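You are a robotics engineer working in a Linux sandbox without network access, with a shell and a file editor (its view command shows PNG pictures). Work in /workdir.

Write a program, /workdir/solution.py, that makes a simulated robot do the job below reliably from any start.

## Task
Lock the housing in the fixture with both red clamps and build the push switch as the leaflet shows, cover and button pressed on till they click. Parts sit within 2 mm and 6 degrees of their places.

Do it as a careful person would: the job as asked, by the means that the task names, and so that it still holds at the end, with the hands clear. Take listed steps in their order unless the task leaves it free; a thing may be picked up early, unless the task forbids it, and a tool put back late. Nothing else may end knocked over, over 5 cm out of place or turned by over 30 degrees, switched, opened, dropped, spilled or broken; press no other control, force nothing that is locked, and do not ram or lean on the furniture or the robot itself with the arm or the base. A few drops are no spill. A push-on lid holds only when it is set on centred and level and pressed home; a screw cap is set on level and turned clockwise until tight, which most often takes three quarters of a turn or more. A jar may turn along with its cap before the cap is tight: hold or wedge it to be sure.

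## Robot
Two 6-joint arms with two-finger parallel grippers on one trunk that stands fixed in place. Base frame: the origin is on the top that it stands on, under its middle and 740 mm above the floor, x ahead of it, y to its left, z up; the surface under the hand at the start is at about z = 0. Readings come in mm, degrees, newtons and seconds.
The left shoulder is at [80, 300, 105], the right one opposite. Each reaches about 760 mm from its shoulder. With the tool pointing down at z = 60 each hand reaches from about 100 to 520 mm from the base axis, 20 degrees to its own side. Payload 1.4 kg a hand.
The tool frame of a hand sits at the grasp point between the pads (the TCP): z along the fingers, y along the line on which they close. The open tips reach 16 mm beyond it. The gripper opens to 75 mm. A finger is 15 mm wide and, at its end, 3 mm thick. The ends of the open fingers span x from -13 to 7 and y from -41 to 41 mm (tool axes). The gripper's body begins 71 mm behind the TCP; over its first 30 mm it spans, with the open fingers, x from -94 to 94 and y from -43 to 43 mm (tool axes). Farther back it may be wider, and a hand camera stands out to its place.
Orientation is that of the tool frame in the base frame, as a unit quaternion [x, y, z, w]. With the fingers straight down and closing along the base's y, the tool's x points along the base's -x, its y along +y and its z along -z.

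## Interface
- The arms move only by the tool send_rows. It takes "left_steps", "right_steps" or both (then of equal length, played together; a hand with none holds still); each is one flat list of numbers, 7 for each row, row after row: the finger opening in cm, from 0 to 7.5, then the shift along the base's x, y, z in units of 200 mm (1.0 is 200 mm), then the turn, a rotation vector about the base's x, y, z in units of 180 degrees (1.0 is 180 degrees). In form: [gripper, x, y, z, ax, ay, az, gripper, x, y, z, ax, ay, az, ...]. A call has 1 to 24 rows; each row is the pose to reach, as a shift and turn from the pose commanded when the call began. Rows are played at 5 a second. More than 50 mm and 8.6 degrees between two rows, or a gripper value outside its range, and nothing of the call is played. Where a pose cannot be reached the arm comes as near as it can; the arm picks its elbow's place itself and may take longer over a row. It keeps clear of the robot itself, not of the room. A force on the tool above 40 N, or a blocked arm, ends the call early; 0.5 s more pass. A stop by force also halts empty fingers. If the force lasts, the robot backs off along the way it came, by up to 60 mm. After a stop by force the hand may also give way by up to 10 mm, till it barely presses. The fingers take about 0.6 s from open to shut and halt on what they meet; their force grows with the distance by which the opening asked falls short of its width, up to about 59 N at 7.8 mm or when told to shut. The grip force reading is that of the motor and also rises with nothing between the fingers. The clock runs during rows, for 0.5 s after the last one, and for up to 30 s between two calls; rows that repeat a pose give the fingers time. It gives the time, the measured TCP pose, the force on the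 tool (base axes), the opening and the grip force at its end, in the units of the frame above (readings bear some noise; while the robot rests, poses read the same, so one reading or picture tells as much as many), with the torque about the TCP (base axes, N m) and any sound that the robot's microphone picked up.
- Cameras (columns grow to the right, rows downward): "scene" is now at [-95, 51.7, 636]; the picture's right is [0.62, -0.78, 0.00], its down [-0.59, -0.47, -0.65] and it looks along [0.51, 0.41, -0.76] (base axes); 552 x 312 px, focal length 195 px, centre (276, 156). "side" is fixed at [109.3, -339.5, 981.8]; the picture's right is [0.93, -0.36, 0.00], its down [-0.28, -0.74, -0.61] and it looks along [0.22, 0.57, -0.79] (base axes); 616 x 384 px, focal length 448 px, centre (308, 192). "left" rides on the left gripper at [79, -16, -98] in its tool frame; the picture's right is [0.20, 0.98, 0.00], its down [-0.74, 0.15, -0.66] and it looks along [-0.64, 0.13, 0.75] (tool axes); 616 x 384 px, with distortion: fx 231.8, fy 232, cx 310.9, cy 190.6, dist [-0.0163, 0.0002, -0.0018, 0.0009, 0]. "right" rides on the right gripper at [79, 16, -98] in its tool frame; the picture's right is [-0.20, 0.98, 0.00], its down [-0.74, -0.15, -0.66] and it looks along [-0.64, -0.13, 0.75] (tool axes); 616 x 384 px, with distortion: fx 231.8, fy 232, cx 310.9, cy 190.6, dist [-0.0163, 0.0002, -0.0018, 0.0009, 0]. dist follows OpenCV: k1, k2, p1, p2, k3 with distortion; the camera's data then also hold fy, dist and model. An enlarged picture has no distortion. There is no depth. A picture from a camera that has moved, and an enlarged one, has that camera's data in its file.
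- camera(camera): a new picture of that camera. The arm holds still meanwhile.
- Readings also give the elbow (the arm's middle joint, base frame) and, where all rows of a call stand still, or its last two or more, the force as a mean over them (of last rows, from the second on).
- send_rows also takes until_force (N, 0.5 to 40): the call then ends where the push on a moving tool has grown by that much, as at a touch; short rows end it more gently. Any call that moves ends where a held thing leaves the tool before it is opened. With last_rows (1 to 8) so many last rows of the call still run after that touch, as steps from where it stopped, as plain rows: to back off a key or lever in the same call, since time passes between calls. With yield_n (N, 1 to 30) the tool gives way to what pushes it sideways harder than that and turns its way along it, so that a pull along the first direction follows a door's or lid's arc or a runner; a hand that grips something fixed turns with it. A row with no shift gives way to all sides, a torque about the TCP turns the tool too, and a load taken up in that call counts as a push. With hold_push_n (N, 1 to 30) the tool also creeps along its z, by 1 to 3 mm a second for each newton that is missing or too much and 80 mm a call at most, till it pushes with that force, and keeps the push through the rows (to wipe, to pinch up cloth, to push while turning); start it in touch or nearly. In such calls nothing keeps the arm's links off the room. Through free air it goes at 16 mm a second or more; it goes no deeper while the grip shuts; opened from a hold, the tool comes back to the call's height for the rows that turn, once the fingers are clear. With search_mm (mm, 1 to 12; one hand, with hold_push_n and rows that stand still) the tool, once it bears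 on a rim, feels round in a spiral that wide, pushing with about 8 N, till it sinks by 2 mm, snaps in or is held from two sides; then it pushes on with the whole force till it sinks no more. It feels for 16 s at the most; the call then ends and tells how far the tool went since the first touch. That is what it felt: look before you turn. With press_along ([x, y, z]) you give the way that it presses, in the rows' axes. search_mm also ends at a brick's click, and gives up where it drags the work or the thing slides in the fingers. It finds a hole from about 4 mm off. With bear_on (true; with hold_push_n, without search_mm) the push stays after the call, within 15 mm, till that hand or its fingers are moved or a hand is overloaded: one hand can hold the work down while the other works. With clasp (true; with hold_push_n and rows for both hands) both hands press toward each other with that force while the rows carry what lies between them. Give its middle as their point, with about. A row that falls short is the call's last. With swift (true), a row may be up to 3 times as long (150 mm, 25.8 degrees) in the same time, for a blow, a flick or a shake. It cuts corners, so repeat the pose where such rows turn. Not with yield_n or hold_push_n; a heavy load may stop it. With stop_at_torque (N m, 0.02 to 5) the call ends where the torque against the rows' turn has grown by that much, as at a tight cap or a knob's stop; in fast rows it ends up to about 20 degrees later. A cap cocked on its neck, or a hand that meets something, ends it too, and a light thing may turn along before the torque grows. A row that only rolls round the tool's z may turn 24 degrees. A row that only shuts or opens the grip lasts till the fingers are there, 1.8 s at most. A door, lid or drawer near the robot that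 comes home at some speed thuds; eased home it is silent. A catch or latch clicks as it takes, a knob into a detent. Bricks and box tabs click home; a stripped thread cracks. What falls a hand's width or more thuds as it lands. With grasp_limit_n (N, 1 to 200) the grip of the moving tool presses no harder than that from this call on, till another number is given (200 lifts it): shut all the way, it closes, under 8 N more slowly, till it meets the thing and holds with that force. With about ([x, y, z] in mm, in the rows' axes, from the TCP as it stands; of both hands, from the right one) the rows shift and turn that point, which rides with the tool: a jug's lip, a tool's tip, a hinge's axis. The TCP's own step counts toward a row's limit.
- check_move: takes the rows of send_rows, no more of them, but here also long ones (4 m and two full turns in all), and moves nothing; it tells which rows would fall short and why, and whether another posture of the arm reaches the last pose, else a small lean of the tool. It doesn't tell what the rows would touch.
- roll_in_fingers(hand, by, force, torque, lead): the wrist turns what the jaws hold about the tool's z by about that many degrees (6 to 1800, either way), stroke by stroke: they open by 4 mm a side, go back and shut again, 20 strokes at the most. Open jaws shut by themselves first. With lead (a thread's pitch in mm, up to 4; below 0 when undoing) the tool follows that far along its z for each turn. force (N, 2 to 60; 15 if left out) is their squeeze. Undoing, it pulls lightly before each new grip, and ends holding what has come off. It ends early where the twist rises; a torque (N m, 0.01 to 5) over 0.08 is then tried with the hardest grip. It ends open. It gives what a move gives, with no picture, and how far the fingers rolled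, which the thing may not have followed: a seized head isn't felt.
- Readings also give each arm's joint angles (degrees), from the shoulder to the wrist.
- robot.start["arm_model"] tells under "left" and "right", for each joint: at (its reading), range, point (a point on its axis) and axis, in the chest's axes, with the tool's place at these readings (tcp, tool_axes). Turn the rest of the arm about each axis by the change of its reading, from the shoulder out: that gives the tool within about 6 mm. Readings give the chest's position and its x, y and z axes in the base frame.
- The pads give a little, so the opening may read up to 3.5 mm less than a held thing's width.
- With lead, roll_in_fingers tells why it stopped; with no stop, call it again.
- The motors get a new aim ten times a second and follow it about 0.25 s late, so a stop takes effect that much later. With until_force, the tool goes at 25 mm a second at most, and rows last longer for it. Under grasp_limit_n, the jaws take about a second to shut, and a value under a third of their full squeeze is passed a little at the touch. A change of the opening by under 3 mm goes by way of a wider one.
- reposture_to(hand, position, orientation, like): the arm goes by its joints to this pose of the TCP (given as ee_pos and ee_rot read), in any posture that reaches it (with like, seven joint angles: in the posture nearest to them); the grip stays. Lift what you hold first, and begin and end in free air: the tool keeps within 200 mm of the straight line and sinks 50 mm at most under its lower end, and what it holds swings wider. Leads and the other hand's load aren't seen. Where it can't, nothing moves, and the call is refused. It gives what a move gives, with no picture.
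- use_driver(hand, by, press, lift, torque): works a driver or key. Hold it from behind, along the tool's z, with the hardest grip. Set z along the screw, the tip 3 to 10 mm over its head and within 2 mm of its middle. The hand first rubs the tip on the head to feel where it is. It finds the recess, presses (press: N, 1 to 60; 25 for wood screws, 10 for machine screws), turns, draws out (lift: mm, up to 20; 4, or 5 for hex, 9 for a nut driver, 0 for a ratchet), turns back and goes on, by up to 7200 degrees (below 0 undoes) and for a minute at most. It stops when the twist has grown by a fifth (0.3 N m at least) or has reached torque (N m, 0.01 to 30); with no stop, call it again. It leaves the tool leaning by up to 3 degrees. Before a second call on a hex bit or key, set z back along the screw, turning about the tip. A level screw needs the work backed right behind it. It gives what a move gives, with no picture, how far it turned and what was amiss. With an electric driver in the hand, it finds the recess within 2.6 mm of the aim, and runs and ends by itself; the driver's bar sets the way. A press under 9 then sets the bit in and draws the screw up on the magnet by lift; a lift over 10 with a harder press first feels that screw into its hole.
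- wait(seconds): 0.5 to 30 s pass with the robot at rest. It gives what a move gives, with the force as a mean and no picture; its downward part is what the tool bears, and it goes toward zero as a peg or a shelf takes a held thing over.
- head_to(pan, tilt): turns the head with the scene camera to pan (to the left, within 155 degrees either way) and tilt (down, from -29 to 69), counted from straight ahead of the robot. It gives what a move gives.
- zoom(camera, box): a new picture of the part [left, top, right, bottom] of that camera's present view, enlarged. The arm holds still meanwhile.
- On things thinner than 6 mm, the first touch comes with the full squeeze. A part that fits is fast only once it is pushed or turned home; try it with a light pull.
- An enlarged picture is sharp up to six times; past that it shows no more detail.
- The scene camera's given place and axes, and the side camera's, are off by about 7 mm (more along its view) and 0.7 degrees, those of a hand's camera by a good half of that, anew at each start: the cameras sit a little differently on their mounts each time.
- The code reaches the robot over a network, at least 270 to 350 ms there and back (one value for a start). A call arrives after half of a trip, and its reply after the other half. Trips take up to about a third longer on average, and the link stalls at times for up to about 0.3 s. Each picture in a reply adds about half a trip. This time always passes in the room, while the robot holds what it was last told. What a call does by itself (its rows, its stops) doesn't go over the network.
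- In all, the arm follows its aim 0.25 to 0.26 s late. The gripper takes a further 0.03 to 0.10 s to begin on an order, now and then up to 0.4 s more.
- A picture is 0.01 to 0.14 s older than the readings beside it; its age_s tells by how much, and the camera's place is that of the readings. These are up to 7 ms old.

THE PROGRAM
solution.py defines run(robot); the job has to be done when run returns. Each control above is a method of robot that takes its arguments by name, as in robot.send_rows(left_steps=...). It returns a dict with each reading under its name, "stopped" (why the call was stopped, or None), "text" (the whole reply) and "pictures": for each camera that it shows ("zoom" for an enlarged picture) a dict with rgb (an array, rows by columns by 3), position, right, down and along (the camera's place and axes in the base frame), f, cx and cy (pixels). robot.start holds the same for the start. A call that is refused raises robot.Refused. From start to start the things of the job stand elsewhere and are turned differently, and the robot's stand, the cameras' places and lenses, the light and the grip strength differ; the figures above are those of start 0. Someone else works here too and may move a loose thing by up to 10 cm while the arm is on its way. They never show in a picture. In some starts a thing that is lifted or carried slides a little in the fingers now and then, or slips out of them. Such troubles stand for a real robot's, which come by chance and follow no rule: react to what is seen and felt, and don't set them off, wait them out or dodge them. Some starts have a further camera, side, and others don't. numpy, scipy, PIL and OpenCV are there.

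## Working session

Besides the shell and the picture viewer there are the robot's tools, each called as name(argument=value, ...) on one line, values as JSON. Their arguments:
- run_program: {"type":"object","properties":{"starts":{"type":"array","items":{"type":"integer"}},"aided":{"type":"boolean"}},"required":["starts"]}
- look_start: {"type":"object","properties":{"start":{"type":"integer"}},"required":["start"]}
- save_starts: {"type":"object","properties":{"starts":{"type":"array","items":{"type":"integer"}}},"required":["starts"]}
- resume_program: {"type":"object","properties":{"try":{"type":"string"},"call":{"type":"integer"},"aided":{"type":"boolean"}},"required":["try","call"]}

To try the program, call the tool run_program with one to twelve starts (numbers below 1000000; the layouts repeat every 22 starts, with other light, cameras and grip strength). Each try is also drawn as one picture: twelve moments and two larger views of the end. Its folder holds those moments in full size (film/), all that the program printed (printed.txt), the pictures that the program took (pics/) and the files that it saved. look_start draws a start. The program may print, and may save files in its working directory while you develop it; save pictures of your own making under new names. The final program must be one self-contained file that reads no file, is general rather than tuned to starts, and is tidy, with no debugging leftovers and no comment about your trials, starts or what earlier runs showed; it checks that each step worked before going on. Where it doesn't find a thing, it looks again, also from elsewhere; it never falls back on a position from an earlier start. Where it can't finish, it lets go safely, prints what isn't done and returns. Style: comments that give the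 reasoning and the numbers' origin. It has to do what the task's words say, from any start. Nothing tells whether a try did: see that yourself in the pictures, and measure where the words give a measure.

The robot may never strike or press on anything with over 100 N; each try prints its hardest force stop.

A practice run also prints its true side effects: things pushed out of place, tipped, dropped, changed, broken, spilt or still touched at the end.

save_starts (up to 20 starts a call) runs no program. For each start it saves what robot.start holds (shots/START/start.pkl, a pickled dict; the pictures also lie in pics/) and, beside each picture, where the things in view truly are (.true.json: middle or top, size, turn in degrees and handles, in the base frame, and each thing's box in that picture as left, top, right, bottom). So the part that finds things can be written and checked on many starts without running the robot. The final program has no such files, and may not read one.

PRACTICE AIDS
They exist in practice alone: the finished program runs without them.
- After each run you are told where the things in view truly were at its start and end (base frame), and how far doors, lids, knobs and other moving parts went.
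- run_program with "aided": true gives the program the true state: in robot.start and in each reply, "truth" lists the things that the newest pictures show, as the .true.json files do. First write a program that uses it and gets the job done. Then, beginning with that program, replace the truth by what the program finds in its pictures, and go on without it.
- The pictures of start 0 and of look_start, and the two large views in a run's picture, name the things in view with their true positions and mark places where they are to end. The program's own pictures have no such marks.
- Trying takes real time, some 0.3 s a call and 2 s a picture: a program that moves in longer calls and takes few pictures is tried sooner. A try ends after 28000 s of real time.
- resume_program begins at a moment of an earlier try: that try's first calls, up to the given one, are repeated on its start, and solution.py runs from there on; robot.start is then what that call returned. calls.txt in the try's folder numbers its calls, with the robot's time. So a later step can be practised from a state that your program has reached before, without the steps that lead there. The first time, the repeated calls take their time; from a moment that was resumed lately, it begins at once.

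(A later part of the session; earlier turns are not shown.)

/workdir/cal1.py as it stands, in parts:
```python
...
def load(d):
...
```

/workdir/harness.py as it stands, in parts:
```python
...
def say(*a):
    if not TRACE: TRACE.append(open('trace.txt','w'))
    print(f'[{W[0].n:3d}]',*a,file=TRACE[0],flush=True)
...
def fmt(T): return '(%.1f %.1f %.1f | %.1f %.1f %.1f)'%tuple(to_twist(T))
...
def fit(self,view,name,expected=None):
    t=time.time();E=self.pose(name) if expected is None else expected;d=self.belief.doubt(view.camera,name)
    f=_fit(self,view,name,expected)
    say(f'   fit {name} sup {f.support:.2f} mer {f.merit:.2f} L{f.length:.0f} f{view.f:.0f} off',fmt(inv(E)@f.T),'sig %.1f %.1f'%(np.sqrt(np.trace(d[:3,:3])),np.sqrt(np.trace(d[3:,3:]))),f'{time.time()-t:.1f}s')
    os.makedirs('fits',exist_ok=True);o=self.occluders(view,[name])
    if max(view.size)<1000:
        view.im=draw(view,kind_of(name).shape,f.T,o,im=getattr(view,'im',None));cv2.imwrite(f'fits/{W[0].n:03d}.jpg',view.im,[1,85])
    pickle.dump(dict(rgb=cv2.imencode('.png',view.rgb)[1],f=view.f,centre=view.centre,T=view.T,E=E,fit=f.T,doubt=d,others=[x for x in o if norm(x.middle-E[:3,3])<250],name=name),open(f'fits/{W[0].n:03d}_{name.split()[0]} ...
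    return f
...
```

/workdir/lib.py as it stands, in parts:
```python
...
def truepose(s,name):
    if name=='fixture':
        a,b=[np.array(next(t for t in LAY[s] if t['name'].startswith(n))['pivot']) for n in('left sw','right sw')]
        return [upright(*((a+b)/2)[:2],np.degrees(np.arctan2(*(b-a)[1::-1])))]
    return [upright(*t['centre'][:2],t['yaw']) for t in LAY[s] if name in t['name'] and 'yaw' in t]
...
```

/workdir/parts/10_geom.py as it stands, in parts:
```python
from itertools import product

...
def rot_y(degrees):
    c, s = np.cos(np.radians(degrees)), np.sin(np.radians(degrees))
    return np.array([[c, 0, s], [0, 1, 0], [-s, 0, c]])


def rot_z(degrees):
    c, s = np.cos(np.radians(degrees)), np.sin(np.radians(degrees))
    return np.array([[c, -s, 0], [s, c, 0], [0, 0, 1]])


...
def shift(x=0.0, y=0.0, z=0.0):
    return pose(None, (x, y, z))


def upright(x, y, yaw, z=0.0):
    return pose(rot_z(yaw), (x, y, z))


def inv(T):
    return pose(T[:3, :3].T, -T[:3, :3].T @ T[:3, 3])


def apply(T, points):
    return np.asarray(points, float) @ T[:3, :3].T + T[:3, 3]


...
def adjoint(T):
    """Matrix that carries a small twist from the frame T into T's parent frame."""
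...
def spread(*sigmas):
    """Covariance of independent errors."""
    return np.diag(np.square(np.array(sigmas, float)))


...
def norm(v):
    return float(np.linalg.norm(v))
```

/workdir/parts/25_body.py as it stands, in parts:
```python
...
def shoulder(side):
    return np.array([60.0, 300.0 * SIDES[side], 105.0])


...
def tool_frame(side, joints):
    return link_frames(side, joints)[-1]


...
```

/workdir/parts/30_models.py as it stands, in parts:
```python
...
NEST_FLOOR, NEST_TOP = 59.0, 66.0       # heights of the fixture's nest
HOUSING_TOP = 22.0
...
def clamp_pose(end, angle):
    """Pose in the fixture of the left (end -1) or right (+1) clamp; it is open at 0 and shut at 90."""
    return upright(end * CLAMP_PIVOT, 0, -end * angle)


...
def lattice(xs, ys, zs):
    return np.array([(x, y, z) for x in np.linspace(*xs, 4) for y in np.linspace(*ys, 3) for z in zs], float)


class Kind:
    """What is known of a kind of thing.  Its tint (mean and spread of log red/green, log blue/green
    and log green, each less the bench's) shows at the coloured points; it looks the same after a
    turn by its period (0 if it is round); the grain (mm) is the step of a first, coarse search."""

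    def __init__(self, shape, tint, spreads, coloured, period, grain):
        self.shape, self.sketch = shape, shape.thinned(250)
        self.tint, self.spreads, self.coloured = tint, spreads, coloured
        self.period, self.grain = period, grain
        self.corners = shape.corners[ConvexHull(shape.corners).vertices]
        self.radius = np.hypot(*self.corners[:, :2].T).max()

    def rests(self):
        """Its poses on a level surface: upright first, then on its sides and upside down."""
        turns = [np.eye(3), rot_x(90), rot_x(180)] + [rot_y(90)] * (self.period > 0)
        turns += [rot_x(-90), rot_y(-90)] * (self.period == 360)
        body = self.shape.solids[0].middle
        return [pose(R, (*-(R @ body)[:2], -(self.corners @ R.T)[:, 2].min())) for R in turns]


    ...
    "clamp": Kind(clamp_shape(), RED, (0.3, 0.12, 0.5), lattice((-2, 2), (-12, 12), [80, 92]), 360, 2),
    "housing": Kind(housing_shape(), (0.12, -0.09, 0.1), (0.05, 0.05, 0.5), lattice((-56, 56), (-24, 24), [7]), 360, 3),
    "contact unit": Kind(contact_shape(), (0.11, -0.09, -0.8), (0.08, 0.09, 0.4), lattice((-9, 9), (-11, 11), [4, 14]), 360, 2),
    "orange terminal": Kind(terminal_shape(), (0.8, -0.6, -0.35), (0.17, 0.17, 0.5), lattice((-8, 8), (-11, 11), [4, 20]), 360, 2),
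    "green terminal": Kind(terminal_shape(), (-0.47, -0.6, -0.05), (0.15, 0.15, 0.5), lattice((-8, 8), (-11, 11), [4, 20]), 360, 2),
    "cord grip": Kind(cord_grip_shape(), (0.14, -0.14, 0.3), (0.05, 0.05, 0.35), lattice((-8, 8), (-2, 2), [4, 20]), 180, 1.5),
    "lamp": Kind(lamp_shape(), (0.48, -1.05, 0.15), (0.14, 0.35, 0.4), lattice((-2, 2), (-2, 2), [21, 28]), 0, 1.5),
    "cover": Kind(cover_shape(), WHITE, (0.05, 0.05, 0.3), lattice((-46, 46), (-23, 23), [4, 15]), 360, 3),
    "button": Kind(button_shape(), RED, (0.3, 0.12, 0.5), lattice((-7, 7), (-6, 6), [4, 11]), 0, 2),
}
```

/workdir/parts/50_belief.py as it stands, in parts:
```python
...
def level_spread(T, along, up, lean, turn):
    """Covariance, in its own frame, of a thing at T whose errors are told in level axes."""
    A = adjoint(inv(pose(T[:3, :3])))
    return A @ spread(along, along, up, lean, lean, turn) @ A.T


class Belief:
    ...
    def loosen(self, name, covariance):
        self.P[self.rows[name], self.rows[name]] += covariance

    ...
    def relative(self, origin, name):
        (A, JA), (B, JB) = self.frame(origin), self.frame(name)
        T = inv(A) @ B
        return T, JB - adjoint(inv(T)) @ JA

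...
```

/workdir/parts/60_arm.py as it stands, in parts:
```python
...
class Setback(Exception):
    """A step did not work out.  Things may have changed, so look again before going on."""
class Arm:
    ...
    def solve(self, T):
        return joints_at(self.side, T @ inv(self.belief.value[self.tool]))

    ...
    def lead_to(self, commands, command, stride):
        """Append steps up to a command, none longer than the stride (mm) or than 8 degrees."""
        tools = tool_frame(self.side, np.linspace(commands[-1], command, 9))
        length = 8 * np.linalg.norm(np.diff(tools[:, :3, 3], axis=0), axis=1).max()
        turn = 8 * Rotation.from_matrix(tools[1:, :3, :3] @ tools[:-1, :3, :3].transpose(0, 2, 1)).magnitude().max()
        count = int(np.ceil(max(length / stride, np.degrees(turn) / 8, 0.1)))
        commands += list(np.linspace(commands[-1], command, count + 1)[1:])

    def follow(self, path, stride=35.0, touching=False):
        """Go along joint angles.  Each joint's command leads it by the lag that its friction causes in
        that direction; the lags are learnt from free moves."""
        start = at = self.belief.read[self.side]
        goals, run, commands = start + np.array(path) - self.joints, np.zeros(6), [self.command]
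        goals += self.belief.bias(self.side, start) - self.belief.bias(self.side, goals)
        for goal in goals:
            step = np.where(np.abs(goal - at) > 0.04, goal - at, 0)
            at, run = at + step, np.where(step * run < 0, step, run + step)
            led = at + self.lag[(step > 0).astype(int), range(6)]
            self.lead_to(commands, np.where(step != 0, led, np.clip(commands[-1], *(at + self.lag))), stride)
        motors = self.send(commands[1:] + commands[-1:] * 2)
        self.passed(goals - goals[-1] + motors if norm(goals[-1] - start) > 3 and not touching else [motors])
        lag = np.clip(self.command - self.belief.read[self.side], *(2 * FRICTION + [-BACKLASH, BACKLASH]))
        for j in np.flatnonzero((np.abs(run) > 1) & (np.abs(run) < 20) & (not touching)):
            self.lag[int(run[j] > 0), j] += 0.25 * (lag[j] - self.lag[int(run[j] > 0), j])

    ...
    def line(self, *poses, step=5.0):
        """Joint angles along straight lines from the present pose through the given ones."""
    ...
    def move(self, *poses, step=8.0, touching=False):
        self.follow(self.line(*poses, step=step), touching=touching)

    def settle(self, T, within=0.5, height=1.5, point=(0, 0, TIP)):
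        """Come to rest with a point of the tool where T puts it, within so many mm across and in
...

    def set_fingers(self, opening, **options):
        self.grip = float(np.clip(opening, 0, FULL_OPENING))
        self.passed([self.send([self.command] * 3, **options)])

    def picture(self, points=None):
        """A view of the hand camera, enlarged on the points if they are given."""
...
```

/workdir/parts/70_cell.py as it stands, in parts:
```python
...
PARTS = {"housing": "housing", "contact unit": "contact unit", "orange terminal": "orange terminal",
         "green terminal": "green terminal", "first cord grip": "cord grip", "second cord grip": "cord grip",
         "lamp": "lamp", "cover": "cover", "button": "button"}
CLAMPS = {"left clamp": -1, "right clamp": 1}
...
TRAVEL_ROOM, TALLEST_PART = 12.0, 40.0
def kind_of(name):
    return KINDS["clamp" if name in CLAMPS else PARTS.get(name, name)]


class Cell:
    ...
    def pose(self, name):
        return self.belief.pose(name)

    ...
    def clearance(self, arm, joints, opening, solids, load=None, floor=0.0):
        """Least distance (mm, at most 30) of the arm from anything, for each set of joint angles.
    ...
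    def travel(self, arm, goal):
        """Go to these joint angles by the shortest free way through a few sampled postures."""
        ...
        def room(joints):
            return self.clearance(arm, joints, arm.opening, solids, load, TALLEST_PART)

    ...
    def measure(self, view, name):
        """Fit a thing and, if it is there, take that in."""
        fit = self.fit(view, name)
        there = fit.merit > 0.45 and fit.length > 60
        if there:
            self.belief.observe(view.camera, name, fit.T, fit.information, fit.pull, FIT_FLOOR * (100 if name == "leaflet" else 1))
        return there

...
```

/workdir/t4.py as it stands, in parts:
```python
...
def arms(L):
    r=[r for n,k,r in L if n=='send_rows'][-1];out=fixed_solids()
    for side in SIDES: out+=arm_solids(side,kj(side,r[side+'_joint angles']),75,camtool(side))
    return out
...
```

```bash
cd /workdir; cut -c1-120 runs/017_start13/trace.txt
```

```text
[  5]    settle (0.7 0.1 -1.7 | 0.2 0.1 -0.1) -> (0.2 0.3 0.9 | -0.3 0.0 0.2) in 2
[  6] dip [ 0.04  1.49 -0.2   0.04 -0.1   0.  ]
[ 10]    settle (-2.0 -1.3 -3.3 | 0.4 -0.7 0.2) -> (-0.5 -0.2 -0.0 | -0.7 0.1 0.4) in 4
[ 11]    settle (4.3 11.1 3.5 | -0.5 0.1 0.3) -> (0.3 0.4 0.6 | 0.0 0.3 -0.1) in 1
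[ 12]    settle (-3.3 -8.9 -4.2 | 0.6 0.2 0.1) -> (0.0 -0.5 -0.1 | 0.2 -0.2 -0.1) in 1
[ 13] dip [ 0.02  1.12 -0.1   0.09  0.   -0.12]
[ 15]    settle (0.7 -2.2 -3.6 | 0.5 -0.7 -0.3) -> (0.3 -0.8 -0.7 | -0.5 -0.6 -0.2) in 2
[ 17]    settle (2.4 4.8 -1.5 | -0.0 -0.4 -0.2) -> (-0.1 -0.4 0.3 | 0.3 0.1 0.1) in 2
[ 20]    settle (-1.4 -3.6 -1.1 | 0.6 -0.3 0.5) -> (-0.0 -0.4 0.0 | -0.8 0.3 -0.1) in 3
[ 21] dip [ 0.    0.99  0.22  0.25 -0.1  -0.15]
[ 23]    settle (-3.7 -5.3 -5.1 | -0.1 0.3 -0.1) -> (-0.4 -0.3 -0.0 | 0.0 -0.4 -0.1) in 2
[ 25]    settle (-4.8 -4.0 -1.0 | -0.3 -0.9 -0.5) -> (0.3 -0.1 -0.2 | 0.2 -0.1 -0.1) in 2
[ 27]    settle (6.6 7.4 0.9 | 0.8 -0.5 -0.4) -> (-0.2 0.1 0.5 | -0.2 -0.0 -0.1) in 2
[ 28] dip [-0.12  1.22  0.04  0.3   0.    0.22]
[ 30]    settle (1.1 -1.7 -8.4 | 0.8 -0.3 0.1) -> (-0.3 0.6 0.8 | -0.0 0.4 0.1) in 2
[ 35]    settle (-9.0 -5.2 1.8 | -0.5 0.3 0.4) -> (0.2 -0.6 0.1 | 0.1 -0.1 -0.1) in 5
[ 38]    settle (7.0 3.6 0.8 | 0.4 -0.3 -0.0) -> (-0.5 -0.4 -0.5 | -0.1 0.1 0.0) in 3
[ 39] dip [ 0.    1.   -0.   -0.33  0.    0.  ]
[ 41]    settle (-4.2 2.5 -3.9 | 0.7 -0.2 -0.6) -> (0.2 -0.5 0.0 | -0.1 -0.1 -0.0) in 2
[ 46]    settle (0.1 1.4 1.5 | 0.3 -0.1 0.3) -> (-0.0 0.9 1.2 | 0.6 -0.1 0.2) in 4
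[ 47] dip [0.   0.37 0.11 0.02 0.   0.  ]
[ 55]    settle (-3.6 1.9 -0.0 | 0.1 -0.3 0.0) -> (-0.6 -0.4 0.2 | -0.2 -0.3 -0.2) in 8
[ 58]    settle (3.6 -4.8 4.0 | -0.4 -0.2 -0.3) -> (-0.9 -0.3 -1.3 | 0.4 0.3 0.2) in 3
[ 61]    settle (-3.6 0.4 -7.0 | 0.4 -0.1 0.0) -> (-0.4 -0.3 0.4 | 0.7 0.8 0.1) in 3
[ 62] dip [ 0.    1.1  -0.29  0.08  0.2   0.  ]
[ 71]    settle (-0.8 2.6 -6.6 | 1.6 0.2 0.0) -> (0.9 0.0 0.5 | -0.4 0.3 -0.1) in 9
[ 77]    settle (-4.5 -8.4 -3.3 | -0.2 0.6 0.2) -> (-0.6 0.1 -1.7 | 0.3 0.0 0.2) in 6
[ 80]    settle (0.6 5.1 3.2 | -0.3 -0.3 -0.4) -> (-1.0 -0.7 -1.0 | 0.1 -0.2 0.0) in 3
[ 81] dip [ 0.03  0.95 -0.04 -0.01 -0.01  0.  ]
[ 82]    settle (-1.1 0.0 -8.5 | 0.5 -1.3 0.4) -> (-0.3 -0.0 -0.0 | -0.0 0.1 -0.0) in 1
[ 85]    settle (-6.6 0.9 1.4 | 0.6 0.9 0.3) -> (0.1 -0.7 -0.7 | 0.1 0.1 -0.1) in 3
[ 92]    settle (5.0 -1.6 -3.2 | -0.1 -0.3 -0.4) -> (0.7 0.5 1.4 | 0.6 0.5 0.2) in 7
[ 93] dip [-0.01  0.77  0.11  0.02  0.17  0.  ]
[ 96]    settle (-2.1 -4.0 -0.3 | 0.9 -0.7 0.4) -> (-0.7 -0.2 -1.1 | -0.3 -0.5 0.4) in 3
[103]    settle (-0.3 1.6 -2.0 | -0.5 -0.3 -0.4) -> (0.5 -0.8 0.8 | 0.3 0.1 -0.4) in 7
[106]    settle (-1.1 -2.3 -0.7 | -0.2 0.2 -0.0) -> (-0.8 0.1 -1.0 | -1.0 0.3 -0.1) in 3
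[107] dip [ 0.    0.81 -0.04 -0.41  0.06  0.  ]
[111]    settle (-2.9 -0.8 -12.3 | -0.1 -0.1 -0.4) -> (0.0 -0.6 1.2 | -0.1 0.7 -0.4) in 4
[111] [-0.49 -1.39 -0.8  -0.49 -0.78 -0.54  0.45  1.2   0.37  0.65  0.77  0.6 ]
```

```bash
cd /workdir; python - <<'E'
p='parts/60_arm.py';s=open(p).read()
s=s.replace('''            self.lead_to(commands, np.where(step != 0, led, np.clip(commands[-1], *(at + self.lag))), stride)''','''            held = np.clip(commands[-1], *(at + 0.6 * self.lag))        # well short of slipping
            self.lead_to(commands, np.where(step != 0, led, held), stride)''')
s=s.replace('''    def set_fingers(self''','''    def relax(self):
        """Stop pushing."""
        self.follow([self.joints], touching=True)

    def set_fingers(self''')
open(p,'w').write(s)
p='parts/30_models.py';s=open(p).read()
s=s.replace('''(mm) is the step of a first, coarse search."""

    def __init__(self, shape, tint, spreads, coloured, period, grain):''','''(mm) is the step of a first, coarse search;
    the size is that of the block by which it is gripped."""

    def __init__(self, shape, tint, spreads, coloured, period, grain, size=None):''')
s=s.replace("self.period, self.grain = period, grain","self.period, self.grain, self.size = period, grain, size")
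s=s.replace("[7]), 360, 3),","[7]), 360, 3, (132, 56, 16)),")
s=s.replace("lattice((-9, 9), (-11, 11), [4, 14]), 360, 2),","lattice((-9, 9), (-11, 11), [4, 14]), 360, 2, (26, 29, 25)),")
s=s.replace("[4, 20]), 360, 2),","[4, 20]), 360, 2, (22, 29, 25)),")
s=s.replace("180, 1.5),","180, 1.5, (22, 9, 23.5)),").replace("[21, 28]), 0, 1.5),","[21, 28]), 0, 1.5, (11.6, 11.6, 32)),")
s=s.replace("[4, 15]), 360, 3),","[4, 15]), 360, 3, (104, 56, 19)),").replace("[4, 11]), 0, 2),","[4, 11]), 0, 2, (24, 24, 14)),")
open(p,'w').write(s)
E
cat > parts/80_handling.py <<'E'
# ======================================================================================
# Picking up, setting down and fitting
# ======================================================================================

# A seat lies in the frame of its base.  On the way down the part's foot passes the gates, where it
# first has to be in line with something; the depth is how far down the fingers may take hold.
Seat = namedtuple("Seat", "base x y z gates depth")
SEATS = {
    "housing": Seat("fixture", 0, 0, NEST_FLOOR, (NEST_TOP,), 8.5),
    "contact unit": Seat("housing", 0, -7, 6, (HOUSING_TOP,), 9),
    "orange terminal": Seat("housing", -34, -7, 6, (HOUSING_TOP,), 9),
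    "green terminal": Seat("housing", 34, -7, 6, (HOUSING_TOP,), 9),
    "first cord grip": Seat("housing", -34, 17, 6, (HOUSING_TOP,), 8),
    "second cord grip": Seat("housing", 34, 17, 6, (HOUSING_TOP,), 8),
    "lamp": Seat("housing", 0, 17, 6, (HOUSING_TOP,), 12),
    "cover": Seat("housing", 0, 0, 16, (28, HOUSING_TOP), 13),
    "button": Seat("housing", 0, -7, 38, (45,), 10),
}
PAD = np.array([0, 0, TIP - 4])         # the middle of the part of the pads that grips
GRIP_FORCE = 35

# The tool's pose in the part, the part's width between the pads, and how awkward the hold is.
Grasp = namedtuple("Grasp", "T width cost")


def pinch(point, yaw, pitch):
    """The tool with its pads at a point, closing along y turned by the yaw, leaning about that line."""
    R = rot_z(yaw) @ rot_y(pitch) @ DOWN
    return pose(R, point - R @ PAD)


def grasps(kind, rest, depth, pitches):
    """Ways to take a part that lies in this rest between the pads, down to a depth below its top."""
    x, y, z = kind.size
    corners = apply(rest, lattice((-x / 2, x / 2), (-y / 2, y / 2), (0, z)))
    low, high, found = corners.min(0), corners.max(0), []
    for yaw in range(0, 360, 30 if kind.period == 0 and abs(rest[2, 2]) > 0.9 else 90):
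        width = (high - low)[0 if yaw % 180 == 90 else 1]
        for pitch in pitches if width < FULL_OPENING - 12 else ():
            below_pad = 4 * np.cos(np.radians(pitch)) + 6 * abs(np.sin(np.radians(pitch)))
            point = np.r_[(low + high)[:2] / 2, max(high[2] - depth, 2.5) + below_pad]
            found.append(Grasp(inv(rest) @ pinch(point, yaw, pitch), width, (pitch / 25) ** 2))
    return found


class Handling(Cell):
    def seat(self, name, turn=0.0, z=None):
        seat = SEATS[name]
        return self.pose(seat.base) @ upright(seat.x, seat.y, turn, seat.z if z is None else z)

    def awkwardness(self, arm, poses, openings, solids, needed):
        """A cost for coming straight down to each tool pose; infinite where it cannot be done."""
        poses, openings = np.array(poses), np.array(openings)
        joints = np.stack([arm.solve(shift(z=z) @ poses) for z in (0, 14, 30)], 1)
        room = arm.room(joints).min(1)
        costs = np.where(room > 1, 3 / (1 + np.abs(room)), np.inf)
        for opening in np.unique(openings):
            index = np.flatnonzero(np.isfinite(costs) & (openings == opening))
            if len(index):
                clear = self.clearance(arm, joints[index].reshape(-1, 6), opening, solids, floor=-5).reshape(-1, 3).min(1)
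                costs[index] += np.where(clear > needed, 2 / (1 + np.abs(clear - needed)), np.inf)
        return costs

    def pick_costs(self, arm, name, T, options):
        """Cost and finger opening for each grasp of a part at T; the fingers open wide where they can."""
        solids = self.solids((arm.side, name))
        best = np.full(len(options), np.inf), np.zeros(len(options))
        for gap, extra in ((16, 0), (8, 1.5)):
            openings = np.array([min(round(g.width + gap), FULL_OPENING) for g in options])
            costs = self.awkwardness(arm, [T @ g.T for g in options], openings, solids, 2.5) + [g.cost + extra for g in options]
            best = np.minimum(costs, best[0]), np.where(costs < best[0], openings, best[1])
        return best

    def fitting_costs(self, arm, name, options):
        """Cost and best turn in its seat for each grasp."""
        period = kind_of(name).period or 30
        turns = np.arange(0, 360, period)
        poses = [self.seat(name, turn, SEATS[name].z + 3) @ g.T for g in options for turn in turns]
        costs = self.awkwardness(arm, poses, np.repeat([round(g.width + 4) for g in options], len(turns)),
                                 self.solids((arm.side, name)), 0.5).reshape(len(options), -1)
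        return costs.min(1), turns[costs.argmin(1)]

    def pick(self, arm, name, grasp, opening):
        def target():
            return self.pose(name) @ grasp.T

        lift = apply(self.pose(name), kind_of(name).corners)[:, 2].max() + 12 - apply(target(), (0, 0, TIP))[2]
        arm.grip = opening
        self.travel(arm, arm.solve(shift(z=lift) @ target()))
        self.confirm(arm, name)
        arm.settle(shift(z=lift) @ target(), within=2, height=4)
        arm.move(target())
        for _ in range(2):
            self.confirm(arm, name)
            if not arm.settle(target(), within=1.0):
                break
        arm.set_fingers(0, grasp_limit_n=GRIP_FORCE)
        if not -5 < arm.opening - grasp.width < 2.5:
            arm.set_fingers(opening)
            arm.move(shift(z=lift) @ arm.T)
            raise Setback(f"the fingers did not close on the {name}")
        self.take_hold(arm, name, grasp)
        arm.move(shift(z=lift) @ arm.T)
        self.check_hold(arm)

    def confirm(self, arm, name):
        if not self.look(arm, name)[0]:
            raise Setback(f"the {name} is not where it was")

    def take_hold(self, arm, name, grasp):
        """The pads have centred the part and turned it square to themselves."""
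        T = self.belief.relative(arm.tool, name)[0]
        pad = apply(grasp.T, PAD)
        square = Rotation.align_vectors([[0, 1, 0]], [T[:3, :3] @ grasp.T[:3, 1]])[0].as_matrix() @ T[:3, :3]
        T = pose(square, apply(T, pad) * (1, 0, 1) - square @ pad)
        A = adjoint(inv(T) @ shift(*PAD))
        self.belief.put(name, T, A @ spread(0.8, 0.4, 0.8, 0.7, 2, 0.7) @ A.T, arm.tool)
        arm.held = name

    def check_hold(self, arm, *others):
        """Measure how the part sits in the fingers now; it may have slid."""
        name = arm.held
        A = adjoint(inv(self.belief.value[name]) @ shift(*PAD))
        self.belief.loosen(name, A @ spread(0.5, 0.1, 0.5, 0.2, 1.5, 0.2) @ A.T)
        view = self.picture(arm, name, *others)
        seen = [self.measure(view, other) for other in others]
        if not self.measure(view, name):
            self.belief.loosen(name, A @ spread(3, 0.3, 3, 1, 10, 1) @ A.T)
            if not self.measure(view, name):
                raise Setback(f"the {name} cannot be made out in the fingers")
        return all(seen)

    def let_go(self, arm, base, T, doubt):
        """Open a little and rise; the part is then taken to lie at T in its base."""
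        name = arm.held
        arm.relax()
        arm.set_fingers(arm.opening + 7)
        self.belief.put(name, T, doubt, base)
        arm.held = None
        arm.move(shift(z=28) @ arm.T)

    def insert(self, arm, name, turn):
        """Lower the held part into its seat, lining it up by eye above each gate."""
        seat = SEATS[name]

        def tool_at(z):
            return self.seat(name, turn, z) @ inv(self.belief.value[name])

        def height():
            return self.belief.relative(seat.base, name)[0][2, 3]

        self.travel(arm, arm.solve(tool_at(seat.gates[0] + 22)))
        self.check_hold(arm, seat.base)
        for gate in seat.gates:
            for attempt in range(5):
                for look in range(4):
                    # The shoulder is level with the work, so alone it moves the part straight down,
                    # and the joints that would stir it sideways can stay stuck.
                    through = arm.solve(tool_at(gate - 1))
                    dip = np.eye(6)[1] * np.degrees(1 / norm(tool_at(gate)[:2, 3] - shoulder(arm.side)[:2]))
                    above = tool_frame(arm.side, through - 5.5 * dip) @ self.belief.value[arm.tool]
                    if not arm.settle(above, point=self.belief.value[name][:3, 3]) and look:
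                        break
                    if not self.check_hold(arm, seat.base):
                        raise Setback(f"the {seat.base} cannot be made out")
                say("entry", fmt(inv(self.seat(name, turn, gate)) @ self.pose(name)))
                path = [arm.joints + t * (height() - gate + 3) * dip for t in (0.5, 1)]
                if gate == seat.gates[-1]:
                    path += [arm.solve(tool_at(z)) for z in np.arange(gate - 6, seat.z - 12, -4)]
                arm.follow(path, touching=True)
                say("down", fmt(inv(self.seat(name, turn, 0)) @ self.pose(name)), self.robot.last[arm.side + "_wrist_force"])
                self.check_hold(arm, seat.base)
                say("seen", fmt(inv(self.seat(name, turn, 0)) @ self.pose(name)))
                if height() < gate - 1.5:
                    break
                arm.move(shift(z=8) @ arm.T, touching=True)
            else:
                raise Setback(f"the {name} does not go in")
        self.let_go(arm, seat.base, upright(seat.x, seat.y, turn, seat.z), spread(0.3, 0.3, 2, 0.7, 0.7, 0.7))
E
sed -i 's/^from itertools import product/from collections import namedtuple\nfrom itertools import product/' parts/10_geom.py
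python - <<'E'
p='/workdir/parts/70_cell.py';s=open(p).read()
s=s.replace("return self.clearance(arm, joints, arm.opening, solids, load, TALLEST_PART)","return self.clearance(arm, joints, max(arm.opening, arm.grip), solids, load, TALLEST_PART)")
open(p,'w').write(s)
p='/workdir/harness.py';s=open(p).read()
s+='''lib.say=say;lib.fmt=fmt
KEY={'contact unit':'contact','orange terminal':'orange','green terminal':'green','first cord grip':'cord','second cord grip':'cord'}
def seed(cell,S):
    B=cell.belief;rng=np.random.default_rng(0)
    for name in ['fixture','leaflet',*PARTS]:
        T=truepose(S,KEY.get(name,name))[name.startswith('second')]
        T=shift(*rng.normal(0,3,2))@T;B.put(name,T,level_spread(T,5,.3,.1,2));cell.known.add(name)
    for name,end in CLAMPS.items(): B.put(name,clamp_pose(end,0),spread(.3,.3,.3,.1,.1,2),'fixture');cell.known.add(name)
'''
open(p,'w').write(s)
E
cat > t3.py <<'E'
from harness import *
for S in range(22):
    if S==6: continue
    st=pickle.load(open(f'shots/{S}/start.pkl','rb'));c=Handling(type('R',(),dict(start=st)));seed(c,S)
    side='right' if S in(18,21) else 'left';arm=c.arms[side];o='left' if side=='right' else 'right';c.belief.read[o]=PARKED;line=f'{S}: ';t=time.time()
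    for name in PARTS:
        G=grasps(kind_of(name),np.eye(4),SEATS[name].depth,(-30,-20,-10,0,10,20,30))
        p,op=c.pick_costs(arm,name,c.pose(name),G);f,turn=c.fitting_costs(arm,name,G)
        line+=f'{name[:4]} {p.min():.1f}/{f.min():.1f}/{(p+f).min():.1f}  '
        c.belief.put(name,upright(SEATS[name].x,SEATS[name].y,0,SEATS[name].z),spread(1,1,1,1,1,1),SEATS[name].base)
    print(line,f'{time.time()-t:.1f}')
E
python t3.py
```

```text
0: hous 0.9/0.6/1.6  cont 0.7/0.6/1.7  oran 2.5/0.7/3.2  gree 0.2/0.6/1.1  firs 3.0/0.7/inf  seco 0.2/0.7/1.2  lamp inf/0.5/inf  cove 0.3/0.4/1.0  butt 0.4/0.3/0.9   8.2
1: hous inf/0.7/inf  cont 1.5/0.6/2.4  oran 1.6/0.6/2.4  gree 1.8/0.7/inf  firs 0.2/0.7/1.2  seco 0.2/0.7/inf  lamp 0.9/0.5/1.8  cove 0.3/0.5/0.9  butt 0.4/0.3/0.9   7.2
2: hous inf/0.6/inf  cont 0.2/0.6/1.0  oran 0.3/0.6/1.1  gree 0.6/0.6/1.4  firs 0.2/0.7/1.2  seco 0.2/0.7/1.2  lamp 0.7/0.5/1.7  cove 0.5/0.5/1.1  butt 0.4/0.3/0.9   6.7
3: hous 1.7/0.6/2.4  cont inf/0.6/inf  oran 0.5/0.7/1.7  gree 0.3/0.6/1.2  firs 0.3/0.7/1.3  seco 0.3/0.7/1.2  lamp 0.3/0.5/1.0  cove 0.3/0.4/1.0  butt 0.4/0.3/0.9   6.3
4: hous 0.3/0.6/1.0  cont inf/0.7/inf  oran 0.2/0.7/1.1  gree 0.3/0.7/1.2  firs 0.5/0.8/1.5  seco 0.9/0.8/1.7  lamp inf/0.5/inf  cove 0.5/0.4/1.0  butt 0.6/0.3/1.1   8.5
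5: hous inf/0.7/inf  cont 0.4/0.6/1.2  oran inf/0.6/inf  gree 0.2/0.7/1.1  firs 0.4/0.7/1.4  seco inf/0.7/inf  lamp 1.0/0.5/1.9  cove 0.4/0.5/0.9  butt 0.4/0.3/0.9   7.0
7: hous inf/0.7/inf  cont 0.3/0.6/1.1  oran 1.8/0.6/inf  gree 0.9/0.7/1.8  firs 0.2/0.7/1.2  seco 0.5/0.7/1.3  lamp 0.8/0.5/1.4  cove 0.3/0.5/0.9  butt 3.0/0.3/3.4   6.9
8: hous 0.3/0.7/1.0  cont inf/0.7/inf  oran 0.4/0.7/1.1  gree 0.2/0.7/1.4  firs inf/0.8/inf  seco inf/0.8/inf  lamp inf/0.6/inf  cove 0.4/0.5/1.0  butt 0.4/0.4/0.9   6.6
9: hous 0.3/0.6/1.0  cont 0.2/0.7/1.0  oran 0.3/0.7/2.4  gree 0.3/0.7/1.1  firs 0.2/0.8/1.1  seco 0.8/0.8/inf  lamp 0.3/0.5/1.0  cove 0.3/0.4/1.0  butt 0.6/0.3/1.1   7.6
10: hous inf/0.6/inf  cont inf/0.6/inf  oran inf/0.7/inf  gree 0.3/0.6/1.1  firs 0.4/0.7/1.9  seco 0.2/0.7/1.2  lamp 0.2/0.5/1.0  cove inf/0.4/inf  butt 0.5/0.3/1.1   7.2
11: hous 1.7/0.6/2.4  cont 0.9/0.6/inf  oran inf/0.7/inf  gree 1.9/0.6/2.5  firs 0.2/0.7/1.2  seco 0.2/0.7/1.2  lamp 0.2/0.5/1.0  cove 0.3/0.4/1.0  butt 0.5/0.3/0.9   6.8
12: hous 0.9/0.6/inf  cont 0.2/0.6/1.2  oran inf/0.7/inf  gree 0.7/0.6/1.5  firs 0.4/0.7/1.3  seco 0.2/0.7/1.2  lamp 2.0/0.5/2.5  cove 0.4/0.4/1.1  butt 0.4/0.3/0.9   6.0
13: hous 0.3/0.6/1.2  cont 0.6/0.6/3.4  oran inf/0.7/inf  gree 0.4/0.6/1.2  firs 0.6/0.7/1.6  seco 0.2/0.7/1.2  lamp inf/0.5/inf  cove 0.6/0.4/1.4  butt 0.4/0.3/0.9   7.6
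14: hous 0.3/0.6/1.1  cont inf/0.6/inf  oran inf/0.7/inf  gree 0.6/0.6/1.5  firs 0.5/0.7/1.3  seco 0.3/0.7/1.6  lamp inf/0.5/inf  cove 0.3/0.4/1.1  butt 0.6/0.3/1.1   6.9
15: hous 0.5/0.6/1.5  cont inf/0.7/inf  oran 0.2/0.7/1.0  gree 0.2/0.7/1.1  firs 0.7/0.7/1.6  seco 0.3/0.8/1.2  lamp 0.4/0.5/1.1  cove 0.3/0.5/0.9  butt 0.4/0.3/0.9   9.0
16: hous 0.3/0.7/1.0  cont 0.4/0.6/1.2  oran 1.2/0.6/3.0  gree inf/0.7/inf  firs 0.2/0.7/inf  seco 0.7/0.7/inf  lamp inf/0.5/inf  cove 0.5/0.5/1.0  butt inf/0.3/inf   7.1
17: hous inf/0.6/inf  cont 0.9/0.6/1.6  oran inf/0.7/inf  gree 0.3/0.6/1.1  firs 0.2/0.7/1.2  seco 0.2/0.7/1.2  lamp inf/0.5/inf  cove 0.4/0.4/1.0  butt 0.4/0.3/1.0   7.1
18: hous 0.4/0.6/1.1  cont 0.2/0.6/1.1  oran 0.3/0.6/1.1  gree 0.7/0.6/1.6  firs 0.4/0.7/1.5  seco inf/0.7/inf  lamp 0.6/0.5/2.1  cove inf/0.4/inf  butt 0.4/0.3/0.9   6.7
19: hous 3.7/0.6/inf  cont 1.8/0.6/2.4  oran inf/0.7/inf  gree 0.4/0.6/1.1  firs 0.2/0.7/1.2  seco 0.2/0.7/inf  lamp 0.2/0.5/1.0  cove 0.3/0.4/1.0  butt 0.4/0.3/0.9   6.2
20: hous inf/0.6/inf  cont inf/0.6/inf  oran inf/0.7/inf  gree 0.2/0.6/1.1  firs 0.5/0.7/inf  seco 0.3/0.7/1.2  lamp 0.2/0.5/1.0  cove 0.3/0.4/1.1  butt 0.4/0.3/0.9   8.2
21: hous 0.3/0.7/1.0  cont 0.3/0.7/1.1  oran 0.3/0.7/1.1  gree 0.3/0.7/1.1  firs 0.3/0.8/1.2  seco 1.6/0.7/2.4  lamp 0.4/0.5/1.1  cove inf/0.5/inf  butt 0.6/0.3/1.0   9.6
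```

```bash
cd /workdir && ls -la . parts && wc -l parts/*.py
```

```text
.:
total 180
drwxr-xr-x 10 agent agent  4096 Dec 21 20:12 .
drwxr-xr-x 22 root  root   4096 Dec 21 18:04 ..
-rw-r--r--  1 agent agent     0 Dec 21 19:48 KEEP
drwxr-xr-x  2 agent agent  4096 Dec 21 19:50 __pycache__
-rw-r--r--  1 agent agent  2112 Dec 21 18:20 ba.py
-rw-r--r--  1 agent agent  1899 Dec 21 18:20 ba2.py
-rw-r--r--  1 agent agent  1716 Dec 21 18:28 ba3.py
-rw-r--r--  1 agent agent  1097 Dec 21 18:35 cal0.py
-rw-r--r--  1 agent agent   790 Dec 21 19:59 cal1.py
-rw-r--r--  1 agent agent  2165 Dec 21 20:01 cal2.py
-rw-r--r--  1 agent agent  5972 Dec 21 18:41 dims.py
-rw-r--r--  1 agent agent  2120 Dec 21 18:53 dimsfinger.py
-rw-r--r--  1 agent agent  2447 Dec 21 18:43 dimsfix.py
-rw-r--r--  1 agent agent  1541 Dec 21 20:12 fr.py
-rw-r--r--  1 agent agent   986 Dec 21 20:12 fr2.py
-rw-r--r--  1 agent agent  3517 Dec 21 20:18 harness.py
-rw-r--r--  1 agent agent 39844 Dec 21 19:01 layouts.json
-rw-r--r--  1 agent agent  2180 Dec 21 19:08 lib.py
-rw-r--r--  1 agent agent  1320 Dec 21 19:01 mktruth.py
-rw-r--r--  1 agent agent   760 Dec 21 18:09 mont.py
drwxr-xr-x  2 agent agent  4096 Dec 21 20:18 parts
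drwxr-xr-x  2 agent agent  4096 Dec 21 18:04 pics
drwxr-xr-x 39 agent agent  4096 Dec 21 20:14 runs
drwxr-xr-x 28 agent agent  4096 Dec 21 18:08 shots
-rw-r--r--  1 agent agent   632 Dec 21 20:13 solution.py
drwxr-xr-x  3 agent agent  4096 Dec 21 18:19 src
drwxr-xr-x  3 agent agent  4096 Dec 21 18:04 start0
-rw-r--r--  1 agent agent  1290 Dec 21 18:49 stiff.py
-rw-r--r--  1 agent agent  1615 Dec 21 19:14 t1.py
-rw-r--r--  1 agent agent   636 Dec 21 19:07 t2.py
-rw-r--r--  1 agent agent   746 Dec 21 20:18 t3.py
-rw-r--r--  1 agent agent  2184 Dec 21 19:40 t4.py
-rw-r--r--  1 agent agent   639 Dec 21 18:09 tab.py
drwxr-xr-x  2 agent agent  4096 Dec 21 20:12 v

parts:
total 96
drwxr-xr-x  2 agent agent  4096 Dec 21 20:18 .
drwxr-xr-x 10 agent agent  4096 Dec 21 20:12 ..
-rw-r--r--  1 agent agent  2347 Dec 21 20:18 10_geom.py
-rw-r--r--  1 agent agent  7412 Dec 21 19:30 20_shape.py
-rw-r--r--  1 agent agent  7065 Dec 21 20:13 25_body.py
-rw-r--r--  1 agent agent  7335 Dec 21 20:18 30_models.py
-rw-r--r--  1 agent agent  6726 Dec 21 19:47 40_fit.py
-rw-r--r--  1 agent agent  6543 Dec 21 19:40 45_search.py
-rw-r--r--  1 agent agent  5611 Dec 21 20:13 50_belief.py
-rw-r--r--  1 agent agent 10282 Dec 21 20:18 60_arm.py
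-rw-r--r--  1 agent agent 11883 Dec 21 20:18 70_cell.py
-rw-r--r--  1 agent agent  9351 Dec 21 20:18 80_handling.py
   95 parts/10_geom.py
  154 parts/20_shape.py
  141 parts/25_body.py
  155 parts/30_models.py
  123 parts/40_fit.py
  109 parts/45_search.py
  116 parts/50_belief.py
  180 parts/60_arm.py
  211 parts/70_cell.py
  179 parts/80_handling.py
 1463 total
```

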